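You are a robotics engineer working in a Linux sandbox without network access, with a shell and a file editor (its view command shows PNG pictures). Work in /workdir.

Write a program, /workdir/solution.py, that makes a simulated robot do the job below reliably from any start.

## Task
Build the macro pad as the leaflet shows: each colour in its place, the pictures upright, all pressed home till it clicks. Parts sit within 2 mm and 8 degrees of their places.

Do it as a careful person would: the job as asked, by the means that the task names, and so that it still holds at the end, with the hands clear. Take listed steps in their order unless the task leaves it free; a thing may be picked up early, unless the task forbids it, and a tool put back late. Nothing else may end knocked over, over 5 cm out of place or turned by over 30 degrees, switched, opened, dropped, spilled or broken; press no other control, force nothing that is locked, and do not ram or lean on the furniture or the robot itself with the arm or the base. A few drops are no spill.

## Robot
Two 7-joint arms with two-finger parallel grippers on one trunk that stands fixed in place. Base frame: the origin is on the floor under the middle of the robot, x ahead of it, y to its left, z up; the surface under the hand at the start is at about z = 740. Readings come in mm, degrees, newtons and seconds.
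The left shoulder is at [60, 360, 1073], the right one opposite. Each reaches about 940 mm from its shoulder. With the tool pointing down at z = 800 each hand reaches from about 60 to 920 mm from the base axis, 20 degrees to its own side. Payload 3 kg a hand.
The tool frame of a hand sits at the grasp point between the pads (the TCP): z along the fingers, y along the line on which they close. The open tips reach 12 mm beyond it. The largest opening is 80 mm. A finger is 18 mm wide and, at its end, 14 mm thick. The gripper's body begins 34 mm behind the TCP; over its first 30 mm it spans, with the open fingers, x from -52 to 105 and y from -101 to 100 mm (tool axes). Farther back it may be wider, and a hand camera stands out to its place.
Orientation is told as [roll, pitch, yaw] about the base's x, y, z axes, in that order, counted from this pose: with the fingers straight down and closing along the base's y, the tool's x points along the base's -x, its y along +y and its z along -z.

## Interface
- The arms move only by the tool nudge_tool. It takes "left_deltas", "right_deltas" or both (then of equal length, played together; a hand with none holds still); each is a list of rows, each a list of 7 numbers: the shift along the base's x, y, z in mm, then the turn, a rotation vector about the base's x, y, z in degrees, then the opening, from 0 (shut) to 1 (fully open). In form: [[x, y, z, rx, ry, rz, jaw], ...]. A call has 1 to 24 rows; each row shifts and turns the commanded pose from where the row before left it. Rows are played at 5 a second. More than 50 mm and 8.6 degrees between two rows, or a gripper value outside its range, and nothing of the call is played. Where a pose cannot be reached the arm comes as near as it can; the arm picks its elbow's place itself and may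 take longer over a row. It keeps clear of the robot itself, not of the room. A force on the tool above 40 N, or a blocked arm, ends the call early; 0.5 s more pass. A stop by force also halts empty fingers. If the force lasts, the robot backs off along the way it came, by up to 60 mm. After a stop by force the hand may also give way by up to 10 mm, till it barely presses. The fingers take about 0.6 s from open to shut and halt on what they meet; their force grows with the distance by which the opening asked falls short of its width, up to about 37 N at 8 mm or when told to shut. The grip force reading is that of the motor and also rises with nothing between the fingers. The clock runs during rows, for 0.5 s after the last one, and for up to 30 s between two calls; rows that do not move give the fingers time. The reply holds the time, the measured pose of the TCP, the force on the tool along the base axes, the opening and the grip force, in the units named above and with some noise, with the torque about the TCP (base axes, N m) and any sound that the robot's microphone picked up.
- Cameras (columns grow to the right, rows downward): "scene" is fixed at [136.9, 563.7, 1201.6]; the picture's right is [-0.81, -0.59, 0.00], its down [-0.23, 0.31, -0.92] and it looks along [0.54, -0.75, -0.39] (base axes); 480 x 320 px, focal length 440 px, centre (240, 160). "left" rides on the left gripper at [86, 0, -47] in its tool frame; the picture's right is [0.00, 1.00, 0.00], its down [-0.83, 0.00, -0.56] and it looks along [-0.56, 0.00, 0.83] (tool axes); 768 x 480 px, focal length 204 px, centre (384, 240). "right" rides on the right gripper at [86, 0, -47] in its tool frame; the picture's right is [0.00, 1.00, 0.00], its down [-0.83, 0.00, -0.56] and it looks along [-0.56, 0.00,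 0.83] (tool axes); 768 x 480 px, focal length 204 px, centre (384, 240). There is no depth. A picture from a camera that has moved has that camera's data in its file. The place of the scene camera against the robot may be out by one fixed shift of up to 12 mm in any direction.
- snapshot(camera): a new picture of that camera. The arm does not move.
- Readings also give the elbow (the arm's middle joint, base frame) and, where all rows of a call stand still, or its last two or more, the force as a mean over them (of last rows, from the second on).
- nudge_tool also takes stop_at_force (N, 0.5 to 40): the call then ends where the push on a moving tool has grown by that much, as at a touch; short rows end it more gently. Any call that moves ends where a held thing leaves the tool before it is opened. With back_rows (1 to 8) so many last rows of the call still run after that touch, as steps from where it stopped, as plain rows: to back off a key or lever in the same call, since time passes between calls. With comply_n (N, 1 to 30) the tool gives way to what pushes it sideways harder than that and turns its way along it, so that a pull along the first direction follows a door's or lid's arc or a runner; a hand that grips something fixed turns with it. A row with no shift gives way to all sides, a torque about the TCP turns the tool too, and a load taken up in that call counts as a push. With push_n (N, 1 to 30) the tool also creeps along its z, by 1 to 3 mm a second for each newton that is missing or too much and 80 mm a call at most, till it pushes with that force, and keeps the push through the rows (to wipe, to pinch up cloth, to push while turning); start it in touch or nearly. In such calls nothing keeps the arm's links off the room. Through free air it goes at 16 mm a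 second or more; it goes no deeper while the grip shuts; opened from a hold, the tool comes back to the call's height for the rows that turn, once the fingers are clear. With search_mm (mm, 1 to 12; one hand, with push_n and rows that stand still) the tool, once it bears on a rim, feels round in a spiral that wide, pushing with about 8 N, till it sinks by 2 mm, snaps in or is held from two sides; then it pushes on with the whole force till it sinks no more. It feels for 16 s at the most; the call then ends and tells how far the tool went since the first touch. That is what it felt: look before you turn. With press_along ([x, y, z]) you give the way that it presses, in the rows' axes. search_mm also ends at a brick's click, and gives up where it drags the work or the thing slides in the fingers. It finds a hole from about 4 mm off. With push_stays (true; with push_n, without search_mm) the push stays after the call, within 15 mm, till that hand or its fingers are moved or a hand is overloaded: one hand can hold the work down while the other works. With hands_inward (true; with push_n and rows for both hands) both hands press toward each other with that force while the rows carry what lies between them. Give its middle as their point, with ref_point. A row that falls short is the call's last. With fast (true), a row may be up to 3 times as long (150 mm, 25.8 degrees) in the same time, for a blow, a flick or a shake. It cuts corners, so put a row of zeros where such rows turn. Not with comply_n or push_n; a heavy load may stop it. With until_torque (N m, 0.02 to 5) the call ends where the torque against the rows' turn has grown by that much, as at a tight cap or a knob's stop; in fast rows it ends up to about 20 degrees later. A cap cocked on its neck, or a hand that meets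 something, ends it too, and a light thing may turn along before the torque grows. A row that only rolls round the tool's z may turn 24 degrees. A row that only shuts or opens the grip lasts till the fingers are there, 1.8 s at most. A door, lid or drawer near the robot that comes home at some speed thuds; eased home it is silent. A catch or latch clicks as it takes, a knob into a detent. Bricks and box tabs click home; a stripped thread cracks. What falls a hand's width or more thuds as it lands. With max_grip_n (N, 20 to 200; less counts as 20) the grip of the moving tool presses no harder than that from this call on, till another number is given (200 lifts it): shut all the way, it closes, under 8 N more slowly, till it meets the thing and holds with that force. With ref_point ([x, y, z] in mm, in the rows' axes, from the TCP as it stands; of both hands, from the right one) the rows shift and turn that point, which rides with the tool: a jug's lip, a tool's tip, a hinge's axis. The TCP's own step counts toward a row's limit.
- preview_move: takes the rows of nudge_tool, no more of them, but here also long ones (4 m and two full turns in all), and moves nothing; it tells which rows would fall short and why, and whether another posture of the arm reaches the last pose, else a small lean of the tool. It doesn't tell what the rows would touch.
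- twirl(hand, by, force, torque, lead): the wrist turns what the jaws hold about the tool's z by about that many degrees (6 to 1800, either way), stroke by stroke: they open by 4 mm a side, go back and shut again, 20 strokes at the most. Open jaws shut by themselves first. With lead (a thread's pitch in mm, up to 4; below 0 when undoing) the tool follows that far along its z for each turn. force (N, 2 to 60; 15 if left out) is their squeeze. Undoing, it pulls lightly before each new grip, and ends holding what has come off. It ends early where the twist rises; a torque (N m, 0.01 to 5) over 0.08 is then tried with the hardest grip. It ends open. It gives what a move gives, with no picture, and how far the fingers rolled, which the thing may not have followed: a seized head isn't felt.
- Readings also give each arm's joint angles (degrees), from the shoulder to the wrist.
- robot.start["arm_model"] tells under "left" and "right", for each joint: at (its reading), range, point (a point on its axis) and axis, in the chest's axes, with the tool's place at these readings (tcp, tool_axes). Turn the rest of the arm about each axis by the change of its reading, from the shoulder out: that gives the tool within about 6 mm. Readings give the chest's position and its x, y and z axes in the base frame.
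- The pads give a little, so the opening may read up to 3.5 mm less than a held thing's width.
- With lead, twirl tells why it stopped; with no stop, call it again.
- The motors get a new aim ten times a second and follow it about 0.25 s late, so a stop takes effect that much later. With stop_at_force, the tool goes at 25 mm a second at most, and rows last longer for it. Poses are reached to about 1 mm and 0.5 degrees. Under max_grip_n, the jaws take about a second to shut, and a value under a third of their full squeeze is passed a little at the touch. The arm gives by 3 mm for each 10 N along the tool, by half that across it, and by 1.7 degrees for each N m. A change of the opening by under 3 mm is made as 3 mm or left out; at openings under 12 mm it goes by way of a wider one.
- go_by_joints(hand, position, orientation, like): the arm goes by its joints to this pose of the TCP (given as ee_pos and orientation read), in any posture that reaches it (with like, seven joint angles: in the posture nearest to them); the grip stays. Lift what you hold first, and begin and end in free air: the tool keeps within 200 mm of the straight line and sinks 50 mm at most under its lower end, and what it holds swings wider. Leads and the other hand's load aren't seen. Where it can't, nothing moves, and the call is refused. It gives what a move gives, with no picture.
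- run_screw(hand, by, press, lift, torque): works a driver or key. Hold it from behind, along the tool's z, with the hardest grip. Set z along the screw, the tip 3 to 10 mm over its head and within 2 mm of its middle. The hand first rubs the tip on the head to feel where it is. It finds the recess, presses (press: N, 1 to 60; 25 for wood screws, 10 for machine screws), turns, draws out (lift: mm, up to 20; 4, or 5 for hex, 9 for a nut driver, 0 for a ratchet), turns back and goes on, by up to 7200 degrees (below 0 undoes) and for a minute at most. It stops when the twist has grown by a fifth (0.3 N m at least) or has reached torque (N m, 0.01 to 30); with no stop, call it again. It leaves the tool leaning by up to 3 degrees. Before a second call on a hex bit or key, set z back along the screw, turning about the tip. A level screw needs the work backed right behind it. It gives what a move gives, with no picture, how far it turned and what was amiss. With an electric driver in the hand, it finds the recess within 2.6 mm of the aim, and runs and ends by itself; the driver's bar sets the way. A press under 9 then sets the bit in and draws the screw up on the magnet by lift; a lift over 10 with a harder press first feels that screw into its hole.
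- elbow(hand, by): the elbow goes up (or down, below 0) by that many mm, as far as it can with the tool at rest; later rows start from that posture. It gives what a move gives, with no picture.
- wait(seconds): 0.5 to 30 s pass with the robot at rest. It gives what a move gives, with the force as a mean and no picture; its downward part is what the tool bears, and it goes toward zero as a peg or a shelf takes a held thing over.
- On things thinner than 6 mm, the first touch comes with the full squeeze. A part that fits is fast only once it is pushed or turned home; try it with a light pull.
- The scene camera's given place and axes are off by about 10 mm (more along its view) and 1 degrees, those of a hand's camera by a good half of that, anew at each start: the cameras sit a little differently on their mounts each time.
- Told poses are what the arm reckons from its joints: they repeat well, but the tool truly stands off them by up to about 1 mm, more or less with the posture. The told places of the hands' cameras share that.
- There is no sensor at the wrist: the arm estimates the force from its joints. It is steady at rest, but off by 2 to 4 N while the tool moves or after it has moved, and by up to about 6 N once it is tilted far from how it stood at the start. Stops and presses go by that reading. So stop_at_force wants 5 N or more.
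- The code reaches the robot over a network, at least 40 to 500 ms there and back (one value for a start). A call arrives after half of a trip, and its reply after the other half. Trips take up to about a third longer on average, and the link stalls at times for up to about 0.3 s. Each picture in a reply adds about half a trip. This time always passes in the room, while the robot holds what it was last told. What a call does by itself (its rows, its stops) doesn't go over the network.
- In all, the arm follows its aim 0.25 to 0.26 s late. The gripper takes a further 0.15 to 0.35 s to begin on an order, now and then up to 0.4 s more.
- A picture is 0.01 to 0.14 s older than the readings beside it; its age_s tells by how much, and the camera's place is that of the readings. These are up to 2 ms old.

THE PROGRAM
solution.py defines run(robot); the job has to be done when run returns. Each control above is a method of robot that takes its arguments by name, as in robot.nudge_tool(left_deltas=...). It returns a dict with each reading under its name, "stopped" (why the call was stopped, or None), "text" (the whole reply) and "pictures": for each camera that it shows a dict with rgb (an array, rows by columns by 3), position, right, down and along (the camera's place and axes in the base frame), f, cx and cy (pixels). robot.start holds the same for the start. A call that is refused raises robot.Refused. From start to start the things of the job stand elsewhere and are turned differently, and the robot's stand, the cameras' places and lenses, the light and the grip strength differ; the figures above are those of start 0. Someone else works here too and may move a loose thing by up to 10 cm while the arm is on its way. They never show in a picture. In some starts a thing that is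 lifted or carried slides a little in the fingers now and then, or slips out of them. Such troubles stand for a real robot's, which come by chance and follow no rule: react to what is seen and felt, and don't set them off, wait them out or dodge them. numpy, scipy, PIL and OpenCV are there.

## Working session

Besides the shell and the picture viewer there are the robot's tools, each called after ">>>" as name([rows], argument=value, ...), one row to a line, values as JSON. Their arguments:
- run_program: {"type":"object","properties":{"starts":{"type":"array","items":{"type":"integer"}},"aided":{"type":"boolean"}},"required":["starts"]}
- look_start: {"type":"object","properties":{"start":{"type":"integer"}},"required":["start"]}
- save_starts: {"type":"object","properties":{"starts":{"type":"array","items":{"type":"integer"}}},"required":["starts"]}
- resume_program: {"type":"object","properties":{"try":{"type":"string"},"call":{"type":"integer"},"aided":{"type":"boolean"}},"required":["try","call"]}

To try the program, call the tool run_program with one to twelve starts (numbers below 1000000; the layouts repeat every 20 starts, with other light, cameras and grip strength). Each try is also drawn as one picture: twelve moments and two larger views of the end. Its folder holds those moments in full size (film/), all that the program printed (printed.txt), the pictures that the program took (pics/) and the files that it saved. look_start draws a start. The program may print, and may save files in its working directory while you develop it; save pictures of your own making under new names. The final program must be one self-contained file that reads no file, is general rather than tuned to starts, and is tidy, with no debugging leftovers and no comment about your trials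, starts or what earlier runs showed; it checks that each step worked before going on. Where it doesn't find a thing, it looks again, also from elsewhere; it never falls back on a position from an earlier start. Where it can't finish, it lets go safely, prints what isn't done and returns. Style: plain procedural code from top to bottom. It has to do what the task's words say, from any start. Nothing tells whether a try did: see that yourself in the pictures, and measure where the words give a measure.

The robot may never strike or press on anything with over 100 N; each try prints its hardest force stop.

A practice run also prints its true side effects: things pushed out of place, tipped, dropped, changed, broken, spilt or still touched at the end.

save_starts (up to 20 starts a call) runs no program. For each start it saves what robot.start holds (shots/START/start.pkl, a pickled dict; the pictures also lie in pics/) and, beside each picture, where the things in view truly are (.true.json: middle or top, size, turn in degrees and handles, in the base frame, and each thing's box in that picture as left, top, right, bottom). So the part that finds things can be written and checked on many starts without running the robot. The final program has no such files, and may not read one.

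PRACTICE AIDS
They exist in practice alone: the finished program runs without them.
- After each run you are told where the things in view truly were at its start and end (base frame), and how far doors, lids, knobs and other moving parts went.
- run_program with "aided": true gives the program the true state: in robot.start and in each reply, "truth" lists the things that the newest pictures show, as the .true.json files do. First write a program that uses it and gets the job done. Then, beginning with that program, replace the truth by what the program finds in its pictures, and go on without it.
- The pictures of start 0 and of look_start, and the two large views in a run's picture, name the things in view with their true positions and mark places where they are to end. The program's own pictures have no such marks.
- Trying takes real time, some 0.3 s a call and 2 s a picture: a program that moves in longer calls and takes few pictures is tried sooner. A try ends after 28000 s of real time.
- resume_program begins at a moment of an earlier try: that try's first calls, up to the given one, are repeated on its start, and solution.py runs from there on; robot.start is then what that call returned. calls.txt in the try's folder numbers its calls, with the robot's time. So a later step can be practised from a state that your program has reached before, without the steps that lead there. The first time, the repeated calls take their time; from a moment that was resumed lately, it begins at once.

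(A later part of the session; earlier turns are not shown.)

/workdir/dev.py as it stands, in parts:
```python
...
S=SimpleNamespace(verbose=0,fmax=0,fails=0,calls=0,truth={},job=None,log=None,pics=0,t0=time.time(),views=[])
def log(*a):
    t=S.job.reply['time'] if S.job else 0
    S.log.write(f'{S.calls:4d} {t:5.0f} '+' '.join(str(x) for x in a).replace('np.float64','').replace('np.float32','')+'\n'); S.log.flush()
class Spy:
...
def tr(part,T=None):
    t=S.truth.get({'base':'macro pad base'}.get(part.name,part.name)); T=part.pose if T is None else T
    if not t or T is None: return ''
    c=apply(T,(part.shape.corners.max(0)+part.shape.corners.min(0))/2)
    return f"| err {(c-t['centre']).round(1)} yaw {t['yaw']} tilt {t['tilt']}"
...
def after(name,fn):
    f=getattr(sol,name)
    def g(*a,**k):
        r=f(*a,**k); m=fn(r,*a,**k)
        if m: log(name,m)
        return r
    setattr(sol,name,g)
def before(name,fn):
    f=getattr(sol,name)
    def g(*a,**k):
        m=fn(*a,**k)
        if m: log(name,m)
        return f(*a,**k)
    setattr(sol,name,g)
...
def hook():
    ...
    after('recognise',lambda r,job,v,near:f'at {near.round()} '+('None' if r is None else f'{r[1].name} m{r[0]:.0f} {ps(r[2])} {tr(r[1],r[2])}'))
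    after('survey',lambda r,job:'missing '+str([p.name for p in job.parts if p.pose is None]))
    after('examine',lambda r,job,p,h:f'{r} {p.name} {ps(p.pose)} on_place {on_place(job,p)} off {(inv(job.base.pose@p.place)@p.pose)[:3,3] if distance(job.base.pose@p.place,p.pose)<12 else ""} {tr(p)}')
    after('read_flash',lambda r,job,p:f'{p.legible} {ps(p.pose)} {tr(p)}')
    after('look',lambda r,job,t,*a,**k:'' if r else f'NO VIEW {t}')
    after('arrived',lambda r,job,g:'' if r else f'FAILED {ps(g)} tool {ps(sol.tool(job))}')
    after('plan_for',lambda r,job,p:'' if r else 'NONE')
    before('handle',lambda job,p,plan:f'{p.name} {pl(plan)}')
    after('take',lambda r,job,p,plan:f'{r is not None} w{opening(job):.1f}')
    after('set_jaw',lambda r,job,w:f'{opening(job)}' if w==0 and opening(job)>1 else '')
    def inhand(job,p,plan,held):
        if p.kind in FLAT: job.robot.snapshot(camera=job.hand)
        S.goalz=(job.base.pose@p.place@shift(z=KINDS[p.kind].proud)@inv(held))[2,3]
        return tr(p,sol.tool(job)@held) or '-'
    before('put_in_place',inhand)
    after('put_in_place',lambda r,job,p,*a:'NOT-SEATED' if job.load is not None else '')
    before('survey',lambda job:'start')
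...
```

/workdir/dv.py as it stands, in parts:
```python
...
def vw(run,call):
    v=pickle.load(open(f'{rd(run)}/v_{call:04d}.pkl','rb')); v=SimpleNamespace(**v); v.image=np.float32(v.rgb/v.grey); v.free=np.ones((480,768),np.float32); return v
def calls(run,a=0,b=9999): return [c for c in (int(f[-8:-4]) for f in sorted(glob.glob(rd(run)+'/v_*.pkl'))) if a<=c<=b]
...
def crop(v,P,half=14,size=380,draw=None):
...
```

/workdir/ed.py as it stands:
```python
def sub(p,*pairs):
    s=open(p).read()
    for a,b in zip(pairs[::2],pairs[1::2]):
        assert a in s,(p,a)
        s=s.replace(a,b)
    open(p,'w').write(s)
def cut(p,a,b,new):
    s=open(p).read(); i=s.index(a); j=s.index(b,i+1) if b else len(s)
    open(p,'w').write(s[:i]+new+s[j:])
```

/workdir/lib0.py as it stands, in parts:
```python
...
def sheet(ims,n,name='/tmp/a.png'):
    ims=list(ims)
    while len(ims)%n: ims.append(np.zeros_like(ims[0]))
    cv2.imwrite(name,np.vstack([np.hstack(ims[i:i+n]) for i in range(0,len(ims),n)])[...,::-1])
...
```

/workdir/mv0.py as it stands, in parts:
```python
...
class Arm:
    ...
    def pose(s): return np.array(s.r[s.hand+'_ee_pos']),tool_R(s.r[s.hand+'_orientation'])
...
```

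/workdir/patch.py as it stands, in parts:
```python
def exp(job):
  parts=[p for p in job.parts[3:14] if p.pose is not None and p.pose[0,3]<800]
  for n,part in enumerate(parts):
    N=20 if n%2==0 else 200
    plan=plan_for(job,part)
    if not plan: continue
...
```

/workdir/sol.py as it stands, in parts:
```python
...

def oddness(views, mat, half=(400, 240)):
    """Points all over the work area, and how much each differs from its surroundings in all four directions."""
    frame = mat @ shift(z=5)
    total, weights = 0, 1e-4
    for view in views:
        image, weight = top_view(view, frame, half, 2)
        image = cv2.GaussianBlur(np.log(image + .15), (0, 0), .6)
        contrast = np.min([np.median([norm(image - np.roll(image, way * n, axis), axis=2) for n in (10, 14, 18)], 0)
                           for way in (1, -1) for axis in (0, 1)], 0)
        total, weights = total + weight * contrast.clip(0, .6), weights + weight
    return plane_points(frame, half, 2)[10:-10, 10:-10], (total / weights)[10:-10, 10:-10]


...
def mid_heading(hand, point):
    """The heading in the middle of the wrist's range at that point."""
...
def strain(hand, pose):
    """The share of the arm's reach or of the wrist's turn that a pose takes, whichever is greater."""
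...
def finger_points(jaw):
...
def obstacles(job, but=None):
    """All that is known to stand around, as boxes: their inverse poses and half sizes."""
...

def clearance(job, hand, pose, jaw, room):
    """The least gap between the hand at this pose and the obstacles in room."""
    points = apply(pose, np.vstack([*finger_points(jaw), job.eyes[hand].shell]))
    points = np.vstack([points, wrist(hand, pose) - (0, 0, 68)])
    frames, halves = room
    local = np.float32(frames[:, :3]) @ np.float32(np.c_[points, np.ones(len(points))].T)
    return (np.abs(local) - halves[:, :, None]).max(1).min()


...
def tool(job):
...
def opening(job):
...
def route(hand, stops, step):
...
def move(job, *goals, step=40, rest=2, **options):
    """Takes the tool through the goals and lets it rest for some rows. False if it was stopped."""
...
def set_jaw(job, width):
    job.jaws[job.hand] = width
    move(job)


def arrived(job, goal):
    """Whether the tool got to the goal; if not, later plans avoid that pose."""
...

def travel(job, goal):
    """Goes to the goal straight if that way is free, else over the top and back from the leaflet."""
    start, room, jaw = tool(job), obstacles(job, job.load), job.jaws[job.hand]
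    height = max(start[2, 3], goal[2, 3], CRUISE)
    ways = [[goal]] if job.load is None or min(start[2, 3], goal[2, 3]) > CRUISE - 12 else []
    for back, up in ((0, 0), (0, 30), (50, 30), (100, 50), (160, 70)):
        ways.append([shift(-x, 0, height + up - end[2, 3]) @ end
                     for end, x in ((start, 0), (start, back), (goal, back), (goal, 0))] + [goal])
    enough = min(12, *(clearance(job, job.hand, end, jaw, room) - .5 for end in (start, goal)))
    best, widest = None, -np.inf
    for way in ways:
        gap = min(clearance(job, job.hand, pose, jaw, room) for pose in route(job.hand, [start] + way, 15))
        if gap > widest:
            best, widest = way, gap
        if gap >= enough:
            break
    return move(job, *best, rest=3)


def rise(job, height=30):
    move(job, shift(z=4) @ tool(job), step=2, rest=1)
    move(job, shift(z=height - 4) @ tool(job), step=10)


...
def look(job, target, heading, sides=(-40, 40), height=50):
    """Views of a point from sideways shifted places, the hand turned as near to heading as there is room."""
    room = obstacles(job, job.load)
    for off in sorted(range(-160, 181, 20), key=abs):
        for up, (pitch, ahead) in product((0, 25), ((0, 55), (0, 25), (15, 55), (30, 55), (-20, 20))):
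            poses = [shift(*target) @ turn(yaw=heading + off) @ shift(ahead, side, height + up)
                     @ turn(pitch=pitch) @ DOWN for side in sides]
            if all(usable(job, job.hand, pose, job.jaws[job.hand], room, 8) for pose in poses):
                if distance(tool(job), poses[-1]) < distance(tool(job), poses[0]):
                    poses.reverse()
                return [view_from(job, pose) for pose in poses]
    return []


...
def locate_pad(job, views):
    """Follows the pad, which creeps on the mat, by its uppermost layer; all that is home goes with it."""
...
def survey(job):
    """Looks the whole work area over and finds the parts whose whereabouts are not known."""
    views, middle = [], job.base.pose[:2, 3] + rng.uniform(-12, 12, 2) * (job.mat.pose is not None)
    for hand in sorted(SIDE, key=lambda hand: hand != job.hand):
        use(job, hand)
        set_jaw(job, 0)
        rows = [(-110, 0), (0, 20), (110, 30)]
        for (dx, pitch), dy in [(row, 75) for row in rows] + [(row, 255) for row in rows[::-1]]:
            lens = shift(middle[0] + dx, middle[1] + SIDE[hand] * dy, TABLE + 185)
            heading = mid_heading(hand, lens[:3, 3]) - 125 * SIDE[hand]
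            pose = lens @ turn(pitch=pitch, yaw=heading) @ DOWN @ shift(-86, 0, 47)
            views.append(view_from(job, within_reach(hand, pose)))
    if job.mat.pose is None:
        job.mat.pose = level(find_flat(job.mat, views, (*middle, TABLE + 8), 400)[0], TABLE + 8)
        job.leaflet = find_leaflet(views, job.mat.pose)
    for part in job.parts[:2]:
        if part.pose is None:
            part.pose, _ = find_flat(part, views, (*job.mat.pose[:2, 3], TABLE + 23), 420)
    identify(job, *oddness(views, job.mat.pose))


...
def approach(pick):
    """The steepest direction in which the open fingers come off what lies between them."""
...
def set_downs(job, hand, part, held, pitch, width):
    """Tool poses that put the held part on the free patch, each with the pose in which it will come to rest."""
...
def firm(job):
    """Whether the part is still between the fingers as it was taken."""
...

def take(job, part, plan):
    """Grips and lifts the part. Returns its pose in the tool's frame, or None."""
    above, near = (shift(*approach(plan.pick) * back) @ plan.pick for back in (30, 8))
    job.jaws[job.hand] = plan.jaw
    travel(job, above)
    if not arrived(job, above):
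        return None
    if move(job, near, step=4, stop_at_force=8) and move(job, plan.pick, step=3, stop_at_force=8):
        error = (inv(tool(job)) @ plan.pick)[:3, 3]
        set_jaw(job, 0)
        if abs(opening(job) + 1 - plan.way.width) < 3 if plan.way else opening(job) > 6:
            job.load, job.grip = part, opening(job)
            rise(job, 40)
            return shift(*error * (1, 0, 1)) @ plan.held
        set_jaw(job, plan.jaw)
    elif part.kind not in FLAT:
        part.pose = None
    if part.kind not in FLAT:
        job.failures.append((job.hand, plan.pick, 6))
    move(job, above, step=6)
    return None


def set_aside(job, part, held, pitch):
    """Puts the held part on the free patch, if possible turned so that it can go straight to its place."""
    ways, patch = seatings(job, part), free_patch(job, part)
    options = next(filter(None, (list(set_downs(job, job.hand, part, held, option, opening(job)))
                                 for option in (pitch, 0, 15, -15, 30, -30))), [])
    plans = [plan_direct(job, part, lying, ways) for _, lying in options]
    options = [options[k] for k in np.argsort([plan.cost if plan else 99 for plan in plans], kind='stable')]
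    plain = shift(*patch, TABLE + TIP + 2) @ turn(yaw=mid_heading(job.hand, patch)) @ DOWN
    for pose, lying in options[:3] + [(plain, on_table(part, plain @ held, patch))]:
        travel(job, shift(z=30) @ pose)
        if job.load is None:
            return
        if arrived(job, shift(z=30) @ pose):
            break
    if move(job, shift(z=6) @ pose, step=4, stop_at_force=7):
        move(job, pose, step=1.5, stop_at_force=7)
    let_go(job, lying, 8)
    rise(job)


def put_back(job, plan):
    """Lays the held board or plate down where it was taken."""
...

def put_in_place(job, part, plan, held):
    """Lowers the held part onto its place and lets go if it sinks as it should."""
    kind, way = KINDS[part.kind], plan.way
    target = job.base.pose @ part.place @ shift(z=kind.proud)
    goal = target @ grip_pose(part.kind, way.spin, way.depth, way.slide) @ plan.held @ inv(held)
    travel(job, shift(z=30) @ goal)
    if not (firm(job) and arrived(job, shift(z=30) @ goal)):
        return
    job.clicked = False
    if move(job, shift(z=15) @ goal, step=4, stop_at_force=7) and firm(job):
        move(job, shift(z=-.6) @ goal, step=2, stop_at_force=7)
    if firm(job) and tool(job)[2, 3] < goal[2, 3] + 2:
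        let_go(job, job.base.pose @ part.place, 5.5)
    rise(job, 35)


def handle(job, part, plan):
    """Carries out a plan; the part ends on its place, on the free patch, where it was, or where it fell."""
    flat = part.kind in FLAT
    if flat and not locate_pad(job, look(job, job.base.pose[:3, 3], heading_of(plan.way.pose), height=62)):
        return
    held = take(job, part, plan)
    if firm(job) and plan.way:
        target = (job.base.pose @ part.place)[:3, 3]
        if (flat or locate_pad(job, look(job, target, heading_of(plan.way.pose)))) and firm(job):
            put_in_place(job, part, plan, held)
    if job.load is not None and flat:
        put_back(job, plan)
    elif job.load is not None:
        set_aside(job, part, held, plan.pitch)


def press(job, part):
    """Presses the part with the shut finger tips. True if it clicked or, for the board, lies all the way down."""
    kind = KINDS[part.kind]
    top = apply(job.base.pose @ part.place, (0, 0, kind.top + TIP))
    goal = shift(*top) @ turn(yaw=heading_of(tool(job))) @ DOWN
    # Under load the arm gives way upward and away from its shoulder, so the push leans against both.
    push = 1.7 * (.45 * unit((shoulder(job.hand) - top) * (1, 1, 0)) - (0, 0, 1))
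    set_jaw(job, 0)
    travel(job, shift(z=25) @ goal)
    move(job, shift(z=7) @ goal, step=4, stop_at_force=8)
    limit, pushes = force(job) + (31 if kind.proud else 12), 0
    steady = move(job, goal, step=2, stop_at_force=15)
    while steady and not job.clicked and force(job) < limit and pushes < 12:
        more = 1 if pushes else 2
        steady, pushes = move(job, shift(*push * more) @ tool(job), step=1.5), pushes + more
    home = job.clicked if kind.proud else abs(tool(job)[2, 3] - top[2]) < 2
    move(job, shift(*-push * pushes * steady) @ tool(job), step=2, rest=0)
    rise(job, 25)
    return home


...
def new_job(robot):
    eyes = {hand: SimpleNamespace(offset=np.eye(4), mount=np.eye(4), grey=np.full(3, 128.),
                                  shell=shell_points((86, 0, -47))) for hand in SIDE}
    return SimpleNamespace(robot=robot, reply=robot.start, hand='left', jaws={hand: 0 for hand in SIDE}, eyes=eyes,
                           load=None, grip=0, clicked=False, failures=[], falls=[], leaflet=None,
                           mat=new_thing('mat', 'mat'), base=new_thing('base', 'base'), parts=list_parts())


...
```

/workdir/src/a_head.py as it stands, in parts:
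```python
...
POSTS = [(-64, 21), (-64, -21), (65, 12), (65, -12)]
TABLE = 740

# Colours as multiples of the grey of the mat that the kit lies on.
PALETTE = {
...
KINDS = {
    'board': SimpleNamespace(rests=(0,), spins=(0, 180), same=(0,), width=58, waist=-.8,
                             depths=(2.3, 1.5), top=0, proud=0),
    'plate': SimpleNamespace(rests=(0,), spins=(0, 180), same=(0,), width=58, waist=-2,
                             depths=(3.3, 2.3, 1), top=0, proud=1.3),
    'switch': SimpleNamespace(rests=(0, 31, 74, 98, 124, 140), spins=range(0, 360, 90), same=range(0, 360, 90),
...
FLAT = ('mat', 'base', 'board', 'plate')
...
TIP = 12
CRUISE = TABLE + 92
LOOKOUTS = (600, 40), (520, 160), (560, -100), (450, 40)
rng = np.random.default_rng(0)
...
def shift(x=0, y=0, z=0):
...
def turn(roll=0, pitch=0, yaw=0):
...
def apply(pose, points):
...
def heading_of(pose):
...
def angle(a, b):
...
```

```bash
cd /workdir && rm patch.py && cat > e1.py <<'E'
from ed import *
sub('src/a_head.py',"TABLE = 740\n","TABLE = 740\nTABLE_EDGE = 250\n","CRUISE = TABLE + 92\n","GRIP = 20\n")
sub('src/c_fit.py','''def oddness(views, mat, half=(400, 240)):
    """Points all over the work area, and how much each differs from its surroundings in all four directions."""
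    frame = mat @ shift(z=5)
''','''def oddness(views, mat):
    """Points all over the work area, and how much each differs from its surroundings in all four directions."""
    half = int(mat[0, 3] + 240 - TABLE_EDGE) // 2, 440
    frame = shift(TABLE_EDGE + half[0], mat[1, 3], TABLE + 11)
''')
sub('src/d_hand.py','''def clearance(job, hand, pose, jaw, room):
    """The least gap between the hand at this pose and the obstacles in room."""
    points = apply(pose, np.vstack([*finger_points(jaw), job.eyes[hand].shell]))
''','''def clearance(job, hand, pose, jaw, room, *load):
    """The least gap between the obstacles in room and the hand at this pose, with the points of its load."""
    points = apply(pose, np.vstack([*finger_points(jaw), job.eyes[hand].shell, *load]))
''','''    job.jaws[job.hand] = width
    move(job)
''','''    job.jaws[job.hand] = width
    move(job, max_grip_n=GRIP)
''')
cut('src/d_hand.py','def travel','def rise','''def travel(job, goal):
    """Goes to the goal straight if that way is free, else over the top and back from the leaflet."""
    start, room, jaw = tool(job), obstacles(job, job.load), job.jaws[job.hand]
    load = [] if job.load is None else [apply(job.held, job.load.shape.points[:200])]
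    ways = [[goal]]
    for back, floor in ((0, 0), (0, 80), (0, 95), (0, 125), (50, 125), (100, 150), (160, 180)):
        height = max(start[2, 3], goal[2, 3], TABLE + floor)
        ways.append([shift(-x, 0, height - end[2, 3]) @ end
                     for end, x in ((start, 0), (start, back), (goal, back), (goal, 0))] + [goal])
    enough = min(12, *(clearance(job, job.hand, end, jaw, room, *load) - .5 for end in (start, goal)))
    best, widest = None, -np.inf
    for way in ways:
        gap = min(clearance(job, job.hand, pose, jaw, room, *load) for pose in route(job.hand, [start] + way, 12))
        if gap > widest:
            best, widest = way, gap
        if gap >= enough:
            break
    return move(job, *best, rest=3)


''')
sub('src/e_look.py',"rows = [(-110, 0), (0, 20), (110, 30)]","rows = [(-240, 0), (-110, 0), (0, 20), (110, 30)]",
"    room = obstacles(job, job.load)\n    for off in","    room = obstacles(job)\n    for off in")
cut('src/g_work.py','def take','def set_aside','''def take(job, part, plan):
    """Grips and lifts the part; a grip that fails is not planned again."""
    above, near = (shift(*approach(plan.pick) * back) @ plan.pick for back in (30, 8))
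    job.jaws[job.hand] = plan.jaw
    travel(job, above)
    if not arrived(job, above):
        return
    if move(job, near, step=4, stop_at_force=8) and move(job, plan.pick, step=3, stop_at_force=8):
        error = (inv(tool(job)) @ plan.pick)[:3, 3]
        set_jaw(job, 0)
        if abs(opening(job) + .7 - plan.way.width) < 3 if plan.way else opening(job) > 6:
            job.load, job.grip, job.held = part, opening(job), shift(*error * (1, 0, 1)) @ plan.held
            rise(job, 32)
            return
        set_jaw(job, plan.jaw)
    elif part.kind not in FLAT:
        part.pose = None
    if part.kind not in FLAT:
        job.failures.append((job.hand, plan.pick, 6))
    move(job, above, step=6)


''')
sub('src/g_work.py',"def set_aside(job, part, held, pitch):","def set_aside(job, part, pitch):",
"set_downs(job, job.hand, part, held, option","set_downs(job, job.hand, part, job.held, option","plain @ held","plain @ job.held",
"def put_in_place(job, part, plan, held):","def put_in_place(job, part, plan):","@ plan.held @ inv(held)","@ plan.held @ inv(job.held)",
"load=None, grip=0, clicked","load=None, grip=0, held=None, clicked")
cut('src/g_work.py','def handle','def press','''def handle(job, part, plan):
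    """Carries out a plan; the part ends on its place, on the free patch, where it was, or where it fell."""
    flat, target = part.kind in FLAT, (job.base.pose @ part.place)[:3, 3]
    if plan.way and not locate_pad(job, look(job, target, heading_of(plan.way.pose), height=62 if flat else 50)):
        return
    take(job, part, plan)
    if plan.way and firm(job):
        put_in_place(job, part, plan)
    if job.load is not None and flat:
        put_back(job, plan)
    elif job.load is not None:
        set_aside(job, part, plan.pitch)


''')
sub('dev.py',"""    def inhand(job,p,plan,held):
        if p.kind in FLAT: job.robot.snapshot(camera=job.hand)
        S.goalz=(job.base.pose@p.place@shift(z=KINDS[p.kind].proud)@inv(held))[2,3]
        return tr(p,sol.tool(job)@held) or '-'
    before('put_in_place',inhand)
""","""    def inhand(job,p,plan):
        S.goalz=(job.base.pose@p.place@shift(z=KINDS[p.kind].proud)@inv(job.held))[2,3]
    before('put_in_place',inhand)
    def held_log(r,job,g):
        if job.load is not None and S.truth:
            job.robot.snapshot(camera=job.hand); log('put_in_place',tr(job.load,sol.tool(job)@job.held))
    after('arrived',held_log)
""","lambda r,job,p,plan:f'{r is not None} w","lambda r,job,p,plan:f'{job.load is not None} w")
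sub('L',"or int(e[3])>3): out","or 3<int(e[3])<20): out")
E
python3 e1.py; sh build.sh; python3 -c "import sol"; grep -n CRUISE sol.py
```

```text
(no output)
```

>>> resume_program(try="021_start42", call=257, aided=true)

```text
start 42: the program ran to its end; ended at 3028 s after 1503 calls; force stops 0; side effects: none; picture: runs/027_start42/film.png
truly, at the start (base frame, mm): circuit board middle [653.0, 115.0, 775.0], turned -90.0 degrees; switch plate middle [751.0, 115.0, 761.0], turned -90.0 degrees; volume knob middle [831.0, 133.0, 751.0], turned 94.0 degrees; red switch middle [681.0, -204.0, 757.0], turned -34.0 degrees; orange play keycap middle [601.0, -169.0, 753.0], turned 111.0 degrees; yellow switch middle [834.0, -36.0, 749.0], turned 46.0 degrees; teal camera keycap middle [598.0, 101.0, 753.0], turned -26.0 degrees; blue switch middle [645.0, -188.0, 757.0], turned 13.0 degrees; white bell keycap middle [643.0, -316.0, 753.0], turned -76.0 degrees; green switch middle [688.0, -326.0, 757.0], turned 129.0 degrees; red microphone keycap middle [764.0, -343.0, 753.0], turned -49.0 degrees; white switch middle [602.0, -83.0, 757.0], turned -36.0 degrees; pink heart keycap middle [612.0, -48.0, 753.0], turned -1.0 degrees; purple switch middle [847.0, -217.0, 749.0], turned 13.0 degrees; black flash keycap middle [601.0, -310.0, 753.0], turned 26.0 degrees; macro pad base middle [680.0, -80.0, 760.0], turned -90.0 degrees
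truly, at the end (base frame, mm): circuit board middle [678.0, -80.0, 777.0], turned -90.0 degrees; switch plate middle [679.0, -80.0, 768.0], turned -90.0 degrees; volume knob middle [678.0, -126.0, 785.0], turned 63.0 degrees; red switch middle [694.0, -34.0, 772.0], turned -90.0 degrees; orange play keycap middle [694.0, -34.0, 782.0], turned -89.0 degrees; teal camera keycap middle [694.0, -64.0, 782.0], turned -90.0 degrees; white bell keycap middle [694.0, -94.0, 782.0], turned -90.0 degrees; green switch middle [664.0, -34.0, 772.0], turned 90.0 degrees; red microphone keycap middle [664.0, -34.0, 782.0], turned -90.0 degrees; white switch middle [664.0, -64.0, 772.0], turned -90.0 degrees; pink heart keycap middle [664.0, -64.0, 782.0], turned -89.0 degrees; purple switch middle [664.0, -94.0, 772.0], turned 90.0 degrees; black flash keycap middle [664.0, -94.0, 782.0], turned -90.0 degrees
The macro pad is built, with every part pressed home.
```

```bash
cd /workdir; ./L 027
```

```text
027_start42 
257 purple switc: E R(0,-12) ASIDE-12 w14.7 E R d2.6 w14.7 STOP@294!!stopped in row 5 ( the held thing left the tool; the commanded pose is now the [-1.4  survey missing []@401 Et98 R ASIDE42 w15.6 Et124 R(0,-6) ASIDE45 w15.3 Et124 R(0,-6) ASIDE45 w15.3 Et124 R(0,-6) ASIDE45 w15.3 Et98 R(0,-18) ASIDE48 w15.0 Et140 L(0,-12) ASIDE48 w15.0 arrived FAILED [530.5 -5.6 787.] h-82.5 t132 tool [534.5 -2.5 787.8] h-114.6 t152@501 arrived FAILED [528.6 -5.5 787.] h-102.5 t132 tool [534.4 -1.4 788.6] h-114.1 t152@503 arrived FAILED [532.4 -5. 787.] h-62.5 t132 tool [534.4 -1.5 788.6] h-114.1 t152@505 Et124 L(0,-24) ASIDE48 w15.0 E-FAIL@535t31 ERR@535[-12.2 0. 0.2]t140 survey missing []@659 Et140 L(0,-12) ASIDE48 w15.0 arrived FAILED [526.7 -4.8 786.6] h-122.5 t132 tool [529.4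 -3.9 787.4] h-132.5 t142@670 Et74 L(0,-18) ASIDE48 w15.0 HELD[1.2 -0.1 0.1]t8 Et31 L(0,31) d2.6 w14.7 arrived FAILED [665.9 -93.9 814.4] h0.2 t180 tool [570.9 -22.2 795.4] h-1.1 t157@711 NOT-SEATED@712 E L d2.6 w14.7 arrived FAILED [665.6 -93.4 813.6] h-179.7 t180 tool [610. -54.4 805.1] h179.0 t180@735 NOT-SEATED@736 E R d2.6 w14.7 STOP@760!!stopped in row 4 ( the held thing left the tool; the commanded pose is now the [-1.2  HELD[1. -0.3 5.7]t0 STOP@765 E R d2.6 w14.7 E+[0.4 0.1 0.1] P9
802 yellow switc: E R(0,24) ASIDE24 w20.1 E R d2.6 w14.7 E+[0.2 -0. 0.5] P8
854 white switch: Et140 L(0,-6) ASIDE48 w15.0 Et98 L(0,-18) ASIDE48 w15.0 Et31 L(0,6) ASIDE-24 w15.0 E L d2.6 s-4 w21.0 E+[0.2 -0.2 1.] P10
943 red switch: E R d2.6 w14.7 HELD[0. 1.1 -1.9]t11 NOT-SEATED@964 HELD[0.3 0.2 -1.1]t11 Et31 R(0,31) d2.6 w14.7 E+[0.1 0.1 0.8] P7
1005 green switch: E R d2.6 s-4 w20.7 E+[0.3 0.2 0.4] P8
1039 white bell k: E R d0.7 w17.4 E+[0.1 0.3 0.6] P16
1076 black flash : E flash True E R d0.7 w17.4 E+[0.2 0.5 0.5] P19
1129 teal camera : E R d0.7 w17.4 E+[-0.6 0.3 0.3] P16
1166 pink heart k: E R d1.5 s-4 w24.3 E+[-0.1 0.2 0.4] P17
1202 orange play : E R d0.7 w17.4 HELD[-0.5 0.7 -1.6]t1 locate_pad False [678.9 -79.7 760.] h-89.9 t0 | err [-0.1 0.3 0.] yaw -90.0 tilt 0@1229 E-FAIL@1229+[-0. 0. 0.] survey missing []@1410 E+[-0.2 0.3 0.7] P15
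1425 red micropho: E R ASIDE0 w17.7 HELD[-0.2 0.2 -0.6]t4 E R d0.7 s-4 w24.0 E+[-0.2 -0.1 0.9] P17
1480 volume knob: Et85 L(0,12) ASIDE12 w21.9 STOP@1493!!stopped in row 4 (the held thing left the tool; the commanded pose is now the [2.2 1. arrived FAILED [529.7 0.3 789.7] h-82.5 t168 tool [785.8 113.6 819.8] h-160.2 t168@1493 HELD[-51.4 -24.4 63.8]t0 survey missing []@1623 E L(0,-12) ASIDE-12 w22.2 HELD[0.3 0.7 2.]t1 E R d4 w21.9 STOP@1660 NOT-SEATED@1662 E R d4 w21.9 STOP@1687 NOT-SEATED@1689 E R d4 w21.9 STOP@1714 NOT-SEATED@1716 E R d4 w21.9 E+[1.1 -0.3 0.9] P15 END cpu 182 real 1292@1760
```

View /workdir/runs/027_start42/film.png

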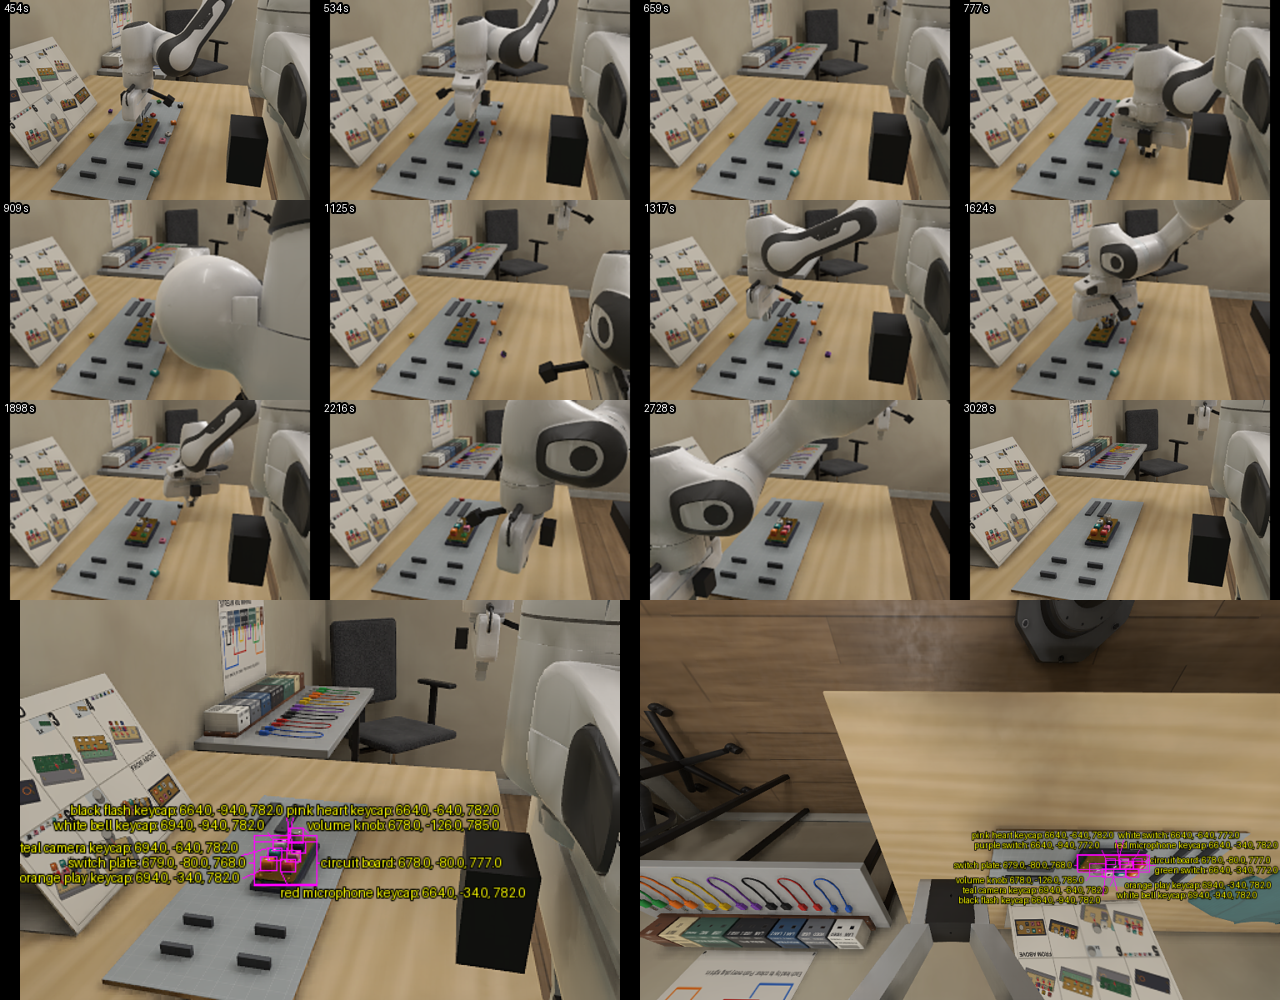

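```bash
cd /workdir && cp sol.py sol_v1.py; V=1 ./L 027 1480 1760 | grep -v "^[0-9]* \." | cut -c1-190
```

```text
027_start42 
1480 press True Fmax 17.0
1480 install ==== volume knob (cpu 165, pics 349)
1486 examine True volume knob [831.2 132.7 750.4] h5.8 t85 on_place False off | err [0.2 -0.3 -0.6] yaw 94.0 tilt 85
1486 handle volume knob left rpy[0. 12. -174.] at[831.5 132.7 758.4] jaw32 cost8.3 ASIDE pitch12
1490 set_jaw 21.9
1492 take True w21.9
1493 STOP stopped in row 4 (the held thing left the tool; the commanded pose is now the [2.2 1.2 0.7] [785.8 113.6 819.8]
1493 arrived FAILED [529.7 0.3 789.7] h-82.5 t168 tool [785.8 113.6 819.8] h-160.2 t168
1494 put_in_place | err [-51.4 -24.4 63.8] yaw 89.0 tilt 0
1495 survey start
1623 survey missing []
1628 examine True volume knob [838. 137.8 749.9] h4.4 t0 on_place False off | err [1. -0.2 1.9] yaw 89.0 tilt 0
1628 handle volume knob left rpy[-0. -12. 4.] at[836.4 137.7 759.7] jaw32 cost-1.7 ASIDE pitch-12
1632 set_jaw 22.2
1634 take True w22.2
1636 put_in_place | err [0.3 0.7 2.] yaw 141.0 tilt 1
1638 let_go dz -32.9 [528.9 -0.8 759.8] h57.7 t168 w22.2 F[-0.9 1.9 4.1]
1646 examine True volume knob [530.2 0.4 749.7] h-7.3 t0 on_place False off | err [1.2 0.4 1.7] yaw 141.0 tilt 0
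1646 handle volume knob right rpy[0. 0. 53.] at[530.2 0.4 759.7] jaw32 cost-3.9 DIRECT spin150 d4 s0
1650 locate_pad True [679.3 -79.9 760.] h-90.0 t0 | err [0.3 0.1 0.] yaw -90.0 tilt 0
1654 set_jaw 21.9
1656 take True w21.9
1658 put_in_place | err [0.3 0.6 1.1] yaw 148.0 tilt 0
1660 STOP stopped in row 5 ( touch; the [1.1 1.1 -0.5] [679.3 -125.8 807.5]
1662 put_in_place NOT-SEATED
1664 put_in_place | err [0.4 0.6 1.2] yaw 151.0 tilt 0
1666 let_go dz -37.1 [529.9 0.1 759.3] h62.6 t180 w21.9 F[-0.5 0.5 4.]
1673 examine True volume knob [530.5 -0.3 748.9] h-1.8 t0 on_place False off | err [0.5 0.7 0.9] yaw 151.0 tilt 0
1673 handle volume knob right rpy[0. 0. 88.] at[530.5 -0.3 758.9] jaw32 cost-4.0 DIRECT spin180 d4 s0
1677 locate_pad True [679.2 -79.9 760.] h-90.0 t0 | err [0.2 0.1 0.] yaw -90.0 tilt 0
1681 set_jaw 21.9
1683 take True w21.9
1685 put_in_place | err [0.3 -0.1 0.3] yaw 153.0 tilt 1
1687 STOP stopped in row 6 ( touch; the [0.3 0.9 -0.5] [679.7 -124.8 806.6]
1689 put_in_place NOT-SEATED
1691 put_in_place | err [0.1 0.6 0.4] yaw 126.0 tilt 3
1693 let_go dz -37.7 [530.4 -0.6 758.8] h62.1 t180 w21.9 F[0.2 1.7 3.1]
1700 examine True volume knob [530.7 -1.7 749.6] h4.0 t0 on_place False off | err [0.7 0.3 1.6] yaw 125.0 tilt 0
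1700 handle volume knob right rpy[0. -0. 124.] at[530.7 -1.7 759.6] jaw32 cost-4.0 DIRECT spin210 d4 s0
1704 locate_pad True [678.8 -79.7 760.] h-89.9 t0 | err [-0.2 0.3 0.] yaw -90.0 tilt 0
1708 set_jaw 21.9
1710 take True w21.9
1712 put_in_place | err [0.3 -0.1 1.3] yaw 121.0 tilt 0
1714 STOP stopped in row 5 ( touch; the [0.5 0.4 0.8] [678.8 -125.4 807.]
1716 put_in_place NOT-SEATED
1718 put_in_place | err [-0.9 -0.2 0.9] yaw 64.0 tilt 2
1720 let_go dz -37.1 [530.5 0.8 759.7] h62.5 t180 w21.9 F[0.5 1.3 1.2]
1727 examine True volume knob [533.6 -0.2 748.7] h1.0 t0 on_place False off | err [0.6 0.8 0.7] yaw 64.0 tilt 0
1727 handle volume knob right rpy[-0. 0. 91.] at[533.6 -0.2 758.7] jaw32 cost-4.0 DIRECT spin180 d4 s0
1731 locate_pad True [679.2 -79.7 760.] h-90.1 t0 | err [0.2 0.3 0.] yaw -90.0 tilt 0
1735 set_jaw 21.9
1737 take True w21.9
1739 put_in_place | err [0.3 1.2 -0.3] yaw 64.0 tilt 1
1741 let_go dz 0.0 [679.1 -125.5 797.6] h90.0 t180 w21.9 F[1.1 1.2 0.5]
1748 locate_pad True [679.3 -79.9 760.] h-90.0 t0 | err [0.3 0.1 0.] yaw -90.0 tilt 0
1748 examine True volume knob [679. -126.9 786.4] h3.7 t0 on_place True off [1.1 -0.3 0.9] | err [-0. 0.1 0.4] yaw 63.0 tilt 0
1756 heard: snap [5.4 1.9 15.3] [678.3 -125.8 805.5]
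1759 press True Fmax 15.3
1760 END cpu 182 real 1292
```

```bash
cd /workdir && V=1 ./L 027 401 712 | grep -v "^[0-9]* \.\|set_jaw\|take True\|survey" | sed 's/purple switch //; s/on_place False off //' | cut -c1-140; grep "fit_flat" runs/027*/log.txt | awk '{printf "%s:%s ", $1, $NF}'
```

```text
027_start42 
406 examine True [621.7 -82.7 754.9] h124.5 t98 | err [-0.3 0.3 -1.1] yaw -146.0 tilt 98
406 handle right rpy[0. 0. 0.] at[620.8 -82.9 764.1] jaw22 cost67.3 ASIDE pitch42
414 put_in_place | err [0.2 1.2 0.5] yaw -48.0 tilt 67
416 let_go dz -26.4 [530.8 5.6 758.] h82.3 t138 w15.3 F[-4.1 0. -0.9]
423 examine True [527. -9.9 747.2] h-142.3 t124 | err [0. 0.1 -0.8] yaw -52.0 tilt 124
423 handle right rpy[0. -6. 38.] at[525.4 -11.2 754.3] jaw25 cost19.4 ASIDE pitch45
431 put_in_place | err [-0.4 -0.4 -0.8] yaw -9.0 tilt 119
433 let_go dz -29.1 [529.3 -0.8 755.3] h82.4 t180 w15.3 F[-2.1 0.4 -0.8]
440 examine True [529.5 -0.2 747.2] h-98.6 t124 | err [-0.5 -0.2 -0.8] yaw -8.0 tilt 124
440 handle right rpy[0. -6. 81.] at[529.2 -2.2 754.3] jaw25 cost19.4 ASIDE pitch45
448 put_in_place | err [-0.3 0. -1.2] yaw -6.0 tilt 118
450 let_go dz -28.7 [529.5 -0.6 755.7] h82.5 t180 w15.3 F[-1.9 0.2 -0.4]
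457 examine True [529.6 -0.8 747.1] h-97.4 t124 | err [-0.4 0.2 -0.9] yaw -7.0 tilt 124
457 handle right rpy[0. -6. 83.] at[529.3 -2.8 754.2] jaw25 cost19.4 ASIDE pitch45
465 put_in_place | err [0.1 -0.6 -0.2] yaw -9.0 tilt 70
467 let_go dz -28.2 [530.5 4.9 756.2] h82.4 t135 w15.3 F[-3.7 0.4 -0.8]
474 examine True [529.7 -2.5 747.1] h-98.8 t98 | err [-0.3 0.5 -0.9] yaw -8.0 tilt 98
474 handle right rpy[0. -18. 81.] at[529. -6.8 755.9] jaw25 cost10.7 ASIDE pitch48
482 put_in_place | err [-0.2 0.7 -0.2] yaw 93.0 tilt 32
484 let_go dz -27.2 [523.2 0. 757.2] h-177.4 t132 w15.0 F[0.7 -2.6 -1.8]
492 examine True [544.2 -1.7 747.2] h2.2 t140 | err [0.2 -0.7 -0.8] yaw 93.0 tilt 140
493 handle left rpy[0. -12. -178.] at[547.2 -1.6 755.2] jaw25 cost22.7 ASIDE pitch48
501 arrived FAILED [530.5 -5.6 787.] h-82.5 t132 tool [534.5 -2.5 787.8] h-114.6 t152
502 put_in_place | err [-0.3 0.3 -0.3] yaw 155.0 tilt 100
503 arrived FAILED [528.6 -5.5 787.] h-102.5 t132 tool [534.4 -1.4 788.6] h-114.1 t152
504 put_in_place | err [-0.3 0.4 -0.5] yaw 156.0 tilt 99
505 arrived FAILED [532.4 -5. 787.] h-62.5 t132 tool [534.4 -1.5 788.6] h-114.1 t152
506 put_in_place | err [-0.3 0.3 -0.5] yaw 156.0 tilt 99
508 put_in_place | err [0.2 0.3 -0.8] yaw -172.0 tilt 128
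510 let_go dz -29.1 [530.1 -0.1 755.3] h-82.8 t180 w15.0 F[0.5 0.9 2.2]
517 examine True [529.9 -1.4 748.] h97.6 t124 | err [-0.1 0.6 -0.] yaw -173.0 tilt 124
517 handle left rpy[0. -24. -82.] at[529.1 4. 756.7] jaw25 cost16.5 ASIDE pitch48
525 put_in_place | err [-0.1 0.4 0.7] yaw 89.0 tilt 52
527 let_go dz -27.4 [522.9 0. 757.] h177.2 t132 w15.0 F[0.5 0.4 5.1]
535 examine False [529.8 0. 748.2] h-2.5 t31 | err [-12.2 0. 0.2] yaw 89.0 tilt 140
663 examine True [541.8 -0.3 747.7] h-1.6 t140 | err [-0.2 -0.3 -0.3] yaw 89.0 tilt 140
663 handle left rpy[0. -12. -182.] at[544.7 -0.4 755.8] jaw25 cost21.7 ASIDE pitch48
670 arrived FAILED [526.7 -4.8 786.6] h-122.5 t132 tool [529.4 -3.9 787.4] h-132.5 t142
671 put_in_place | err [0.4 0.4 -0.6] yaw 138.0 tilt 90
673 put_in_place | err [0.2 0.2 0.2] yaw 128.0 tilt 80
675 let_go dz -22.8 [524.9 -0.9 761.6] h-142.6 t132 w15.0 F[1.9 -0.8 1.8]
682 examine True [528.3 1.8 747.5] h37.6 t74 | err [0.3 -0.2 -0.5] yaw 128.0 tilt 74
682 handle left rpy[0. -18. -142.] at[531.4 4.2 755.5] jaw25 cost1.6 ASIDE pitch48
690 put_in_place | err [1.2 -0.1 0.1] yaw 88.0 tilt 8
692 let_go dz -28.1 [525.2 0.6 756.3] h177.6 t132 w15.0 F[-0.8 -1.2 3.]
700 examine True [533.8 0.4 747.8] h-1.5 t31 | err [-0.2 -0.6 -0.2] yaw 89.0 tilt 31
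700 handle left rpy[-0. 31. -2.] at[539.4 0.3 757.2] jaw25 cost-1.4 DIRECT spin90 d2.6 s0
704 locate_pad True [680.4 -79.9 760.] h-89.8 t0 | err [0.4 0.1 0.] yaw -90.0 tilt 0
711 arrived FAILED [665.9 -93.9 814.4] h0.2 t180 tool [570.9 -22.2 795.4] h-1.1 t157
712 put_in_place | err [-0.8 -0.1 -0.6] yaw 89.0 tilt 24
712 put_in_place NOT-SEATED
287:s1.40 704:s1.50 728:s1.79 755:s1.68 776:s1.67 793:s1.59 828:s1.15 845:s1.09 916:s1.13 933:s1.08 952:s0.89 979:s0.89 996:s0.78 996:s0.14 1013:s1.18 1030:s1.14 1047:s1.33 1064:s1.29 1100:s1.23 1117:s1.22 1137:s0.76 1137:s0.76 1154:s0.75 1154:s0.75 1174:s1.08 1191:s1.05 1210:s0.64 1210:s0.14 1229:s0.56 1229:s0.14 1414:s1.39 1452:s1.10 1469:s1.05 1650:s0.81 1677:s0.97 1704:s0.85 1731:s0.96 1748:s0.83 
```

```bash
cd /workdir && cat > t23.py <<'E'
from dv import *
import json
ims=[]
for c in calls('027',1481,1486): ims.append(crop(vw('027',c),np.array([831,133,751.]),20))
for c in calls('027',1640,1646): ims.append(crop(vw('027',c),np.array([529,0,752.]),20))
for c in calls('027',1647,1650): ims.append(crop(vw('027',c),np.array([679,-126,784.]),14))
for c in calls('027',1742,1748): ims.append(crop(vw('027',c),np.array([679,-126,788.]),20))
sheet(ims,4)
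for f in glob.glob('shots/2/pics/*.true.json')[:1]:
    t=json.load(open(f)); t=t if isinstance(t,list) else t.get('things',t)
    print([o for o in t if 'knob' in o['name']])
E
python3 t23.py
```

```text
[{'name': 'volume knob', 'centre': [831.0, 133.0, 751.0], 'size': [23.0, 23.0, 17.0], 'yaw': 94.0, 'tilt': 85, 'foot_top_z': [735.0, 767.0], 'box': [286, 155, 296, 165]}]
```

View /tmp/a.png

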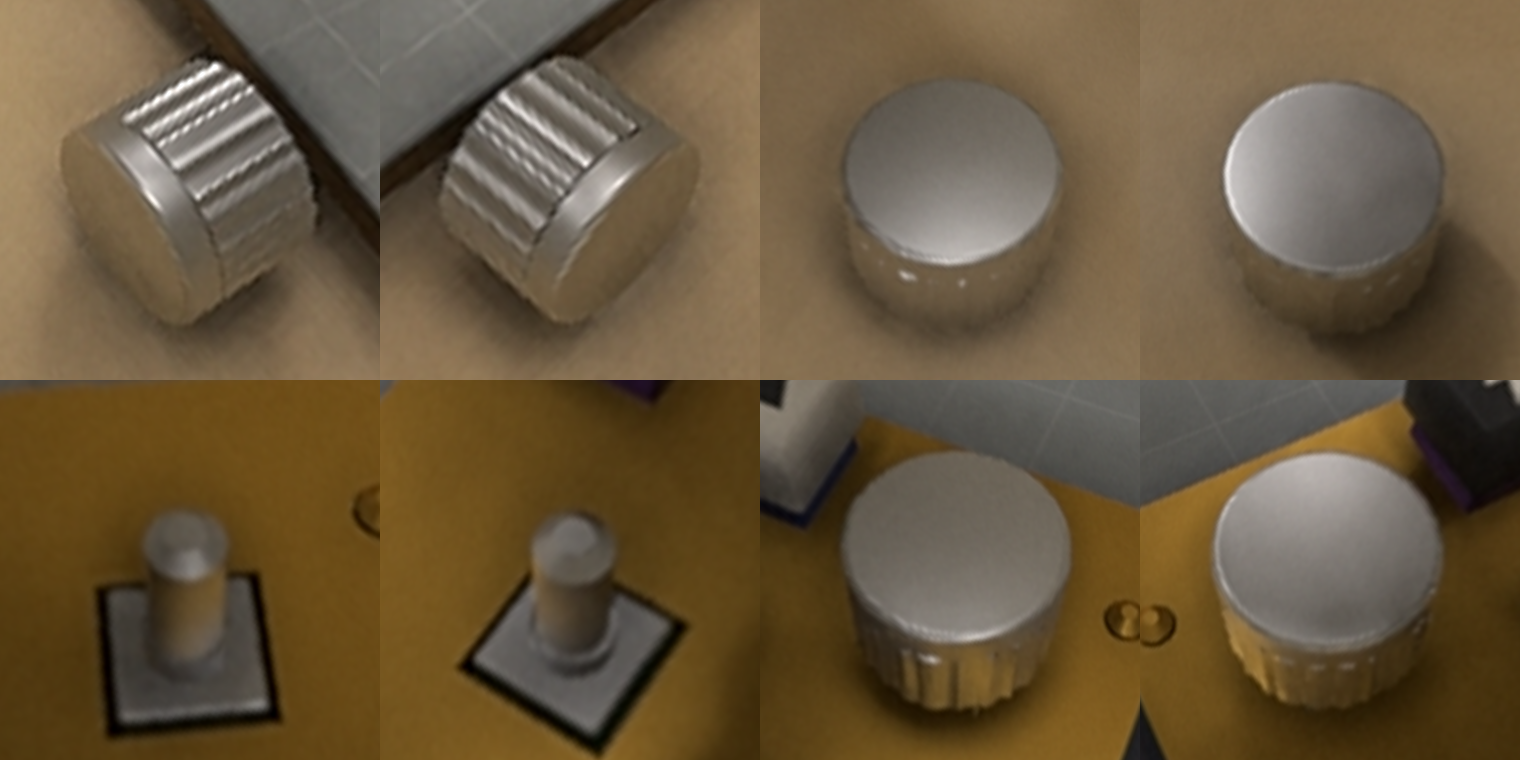

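```bash
cd /workdir && ls runs/027*/ | grep -v "^v_\|^state" ; sed -n '500,502p' runs/027*/calls.txt | cut -c1-300; ls runs/027*/state*; python3 - <<'E'
import pickle
s=pickle.load(open('shots/0/start.pkl','rb'))
for h in ('left','right'):
    m=s['arm_model'][h]
    print(h,{k:(v if k!='joints' else '') for k,v in m.items()} if isinstance(m,dict) else m)
    for j in (m['joints'] if isinstance(m,dict) else m): print(j)
E
ls *.py
```

```text
calls.txt
film
film.png
log.txt
pics
printed.txt
solution.py
500 897.2 s nudge_tool
501 900.8 s nudge_tool
502 901.0 s snapshot
runs/027_start42/state_1005.pkl
runs/027_start42/state_1039.pkl
runs/027_start42/state_1076.pkl
runs/027_start42/state_1129.pkl
runs/027_start42/state_1166.pkl
runs/027_start42/state_1202.pkl
runs/027_start42/state_1425.pkl
runs/027_start42/state_1480.pkl
runs/027_start42/state_257.pkl
runs/027_start42/state_802.pkl
runs/027_start42/state_854.pkl
runs/027_start42/state_943.pkl
left {'at': [7.19, -9.58, 6.05, 130.28, 1.16, 59.24, 12.61], 'range': [[-164.0, 164.0], [-99.0, 99.0], [-164.0, 164.0], [6.0, 174.0], [-164.0, 164.0], [-33.0, 179.0], [-209.0, 119.0]], 'point': [[60.0, 360.0, 0.0], [60.0, 360.0, 0.0], [7.8, 366.6, 311.6], [87.0, 347.8, 325.2], [449.9, 265.3, 199.8], [449.9, 265.3, 199.8], [535.8, 246.1, 92.8]], 'axis': [[0.0, 0.0, -1.0], [0.1251, 0.9921, 0.0], [0.1652, -0.0208, -0.986], [0.2276, 0.9736, 0.0176], [-0.8389, 0.1869, 0.5113], [0.2175, 0.9761, 0.0002], [-0.0002, -0.0001, 1.0]], 'slides': [False, False, False, False, False, False, False], 'tcp': [535.8, 246.1, -7.2], 'tool_axes': [[-1.0, -0.0008, -0.0002], [-0.0008, 1.0, 0.0001], [0.0002, 0.0001, -1.0]]}
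base1.py
cal0.py
cal1.py
crop.py
dev.py
ds.py
dv.py
e1.py
ed.py
lib0.py
mv0.py
ov.py
show_truth.py
sol.py
sol_v1.py
solution.py
t1.py
t10.py
t11.py
t12.py
t13.py
t14.py
t15.py
t16.py
t17.py
t18.py
t19.py
t2.py
t20.py
t21.py
t22.py
t23.py
t3.py
t4.py
t5.py
t6.py
t7.py
t8.py
t9.py
vis.pyTraceback (most recent call last):
  File "<stdin>", line 6, in <module>
KeyError: 'joints'
```

```bash
cd /workdir && cat > patch.py <<'E'
def exp(job):
    h='left'; P=np.array([500,0,850.]); rad=np.degrees(np.arctan2(-360,440)); mid=mid_heading(h,P)
    home=shift(*P)@turn(yaw=mid)@DOWN
    def st(): return f"{np.int32(np.round(job.reply[h+'_joint angles']))} ez{job.reply[h+'_elbow'][2]:.0f}"
    sol.move(job,home); like=list(job.reply[h+'_joint angles']); log('home',st())
    for pitch in (48,31,-30):
        for d in (0,30,60,90,135,180,-135,-90,-60,-30):
            yaw=rad+d+(180 if pitch>0 else 0); g=shift(*P)@turn(pitch=pitch,yaw=yaw)@DOWN
            if strain(h,g)>1: continue
            sol.move(job,g); a=st(); e=angle(sol.tool(job),g)
            sol.move(job,home); j=np.array(job.reply[h+'_joint angles']); bad=np.abs(j-like).max()>25
            log(pitch,d,a,f'err{e:.0f}' if e>2 else '','BACK '+st() if bad else '')
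            if bad:
                try: job.reply=job.robot.go_by_joints(hand=h,position=P.tolist(),orientation=[0,0,float(mid)],like=like); log('   reset',st(),round(job.reply['time']))
                except job.robot.Refused as r: log('refused',r)
sol.run=lambda robot:exp(S.job)
E
```

```text
(no output)
```

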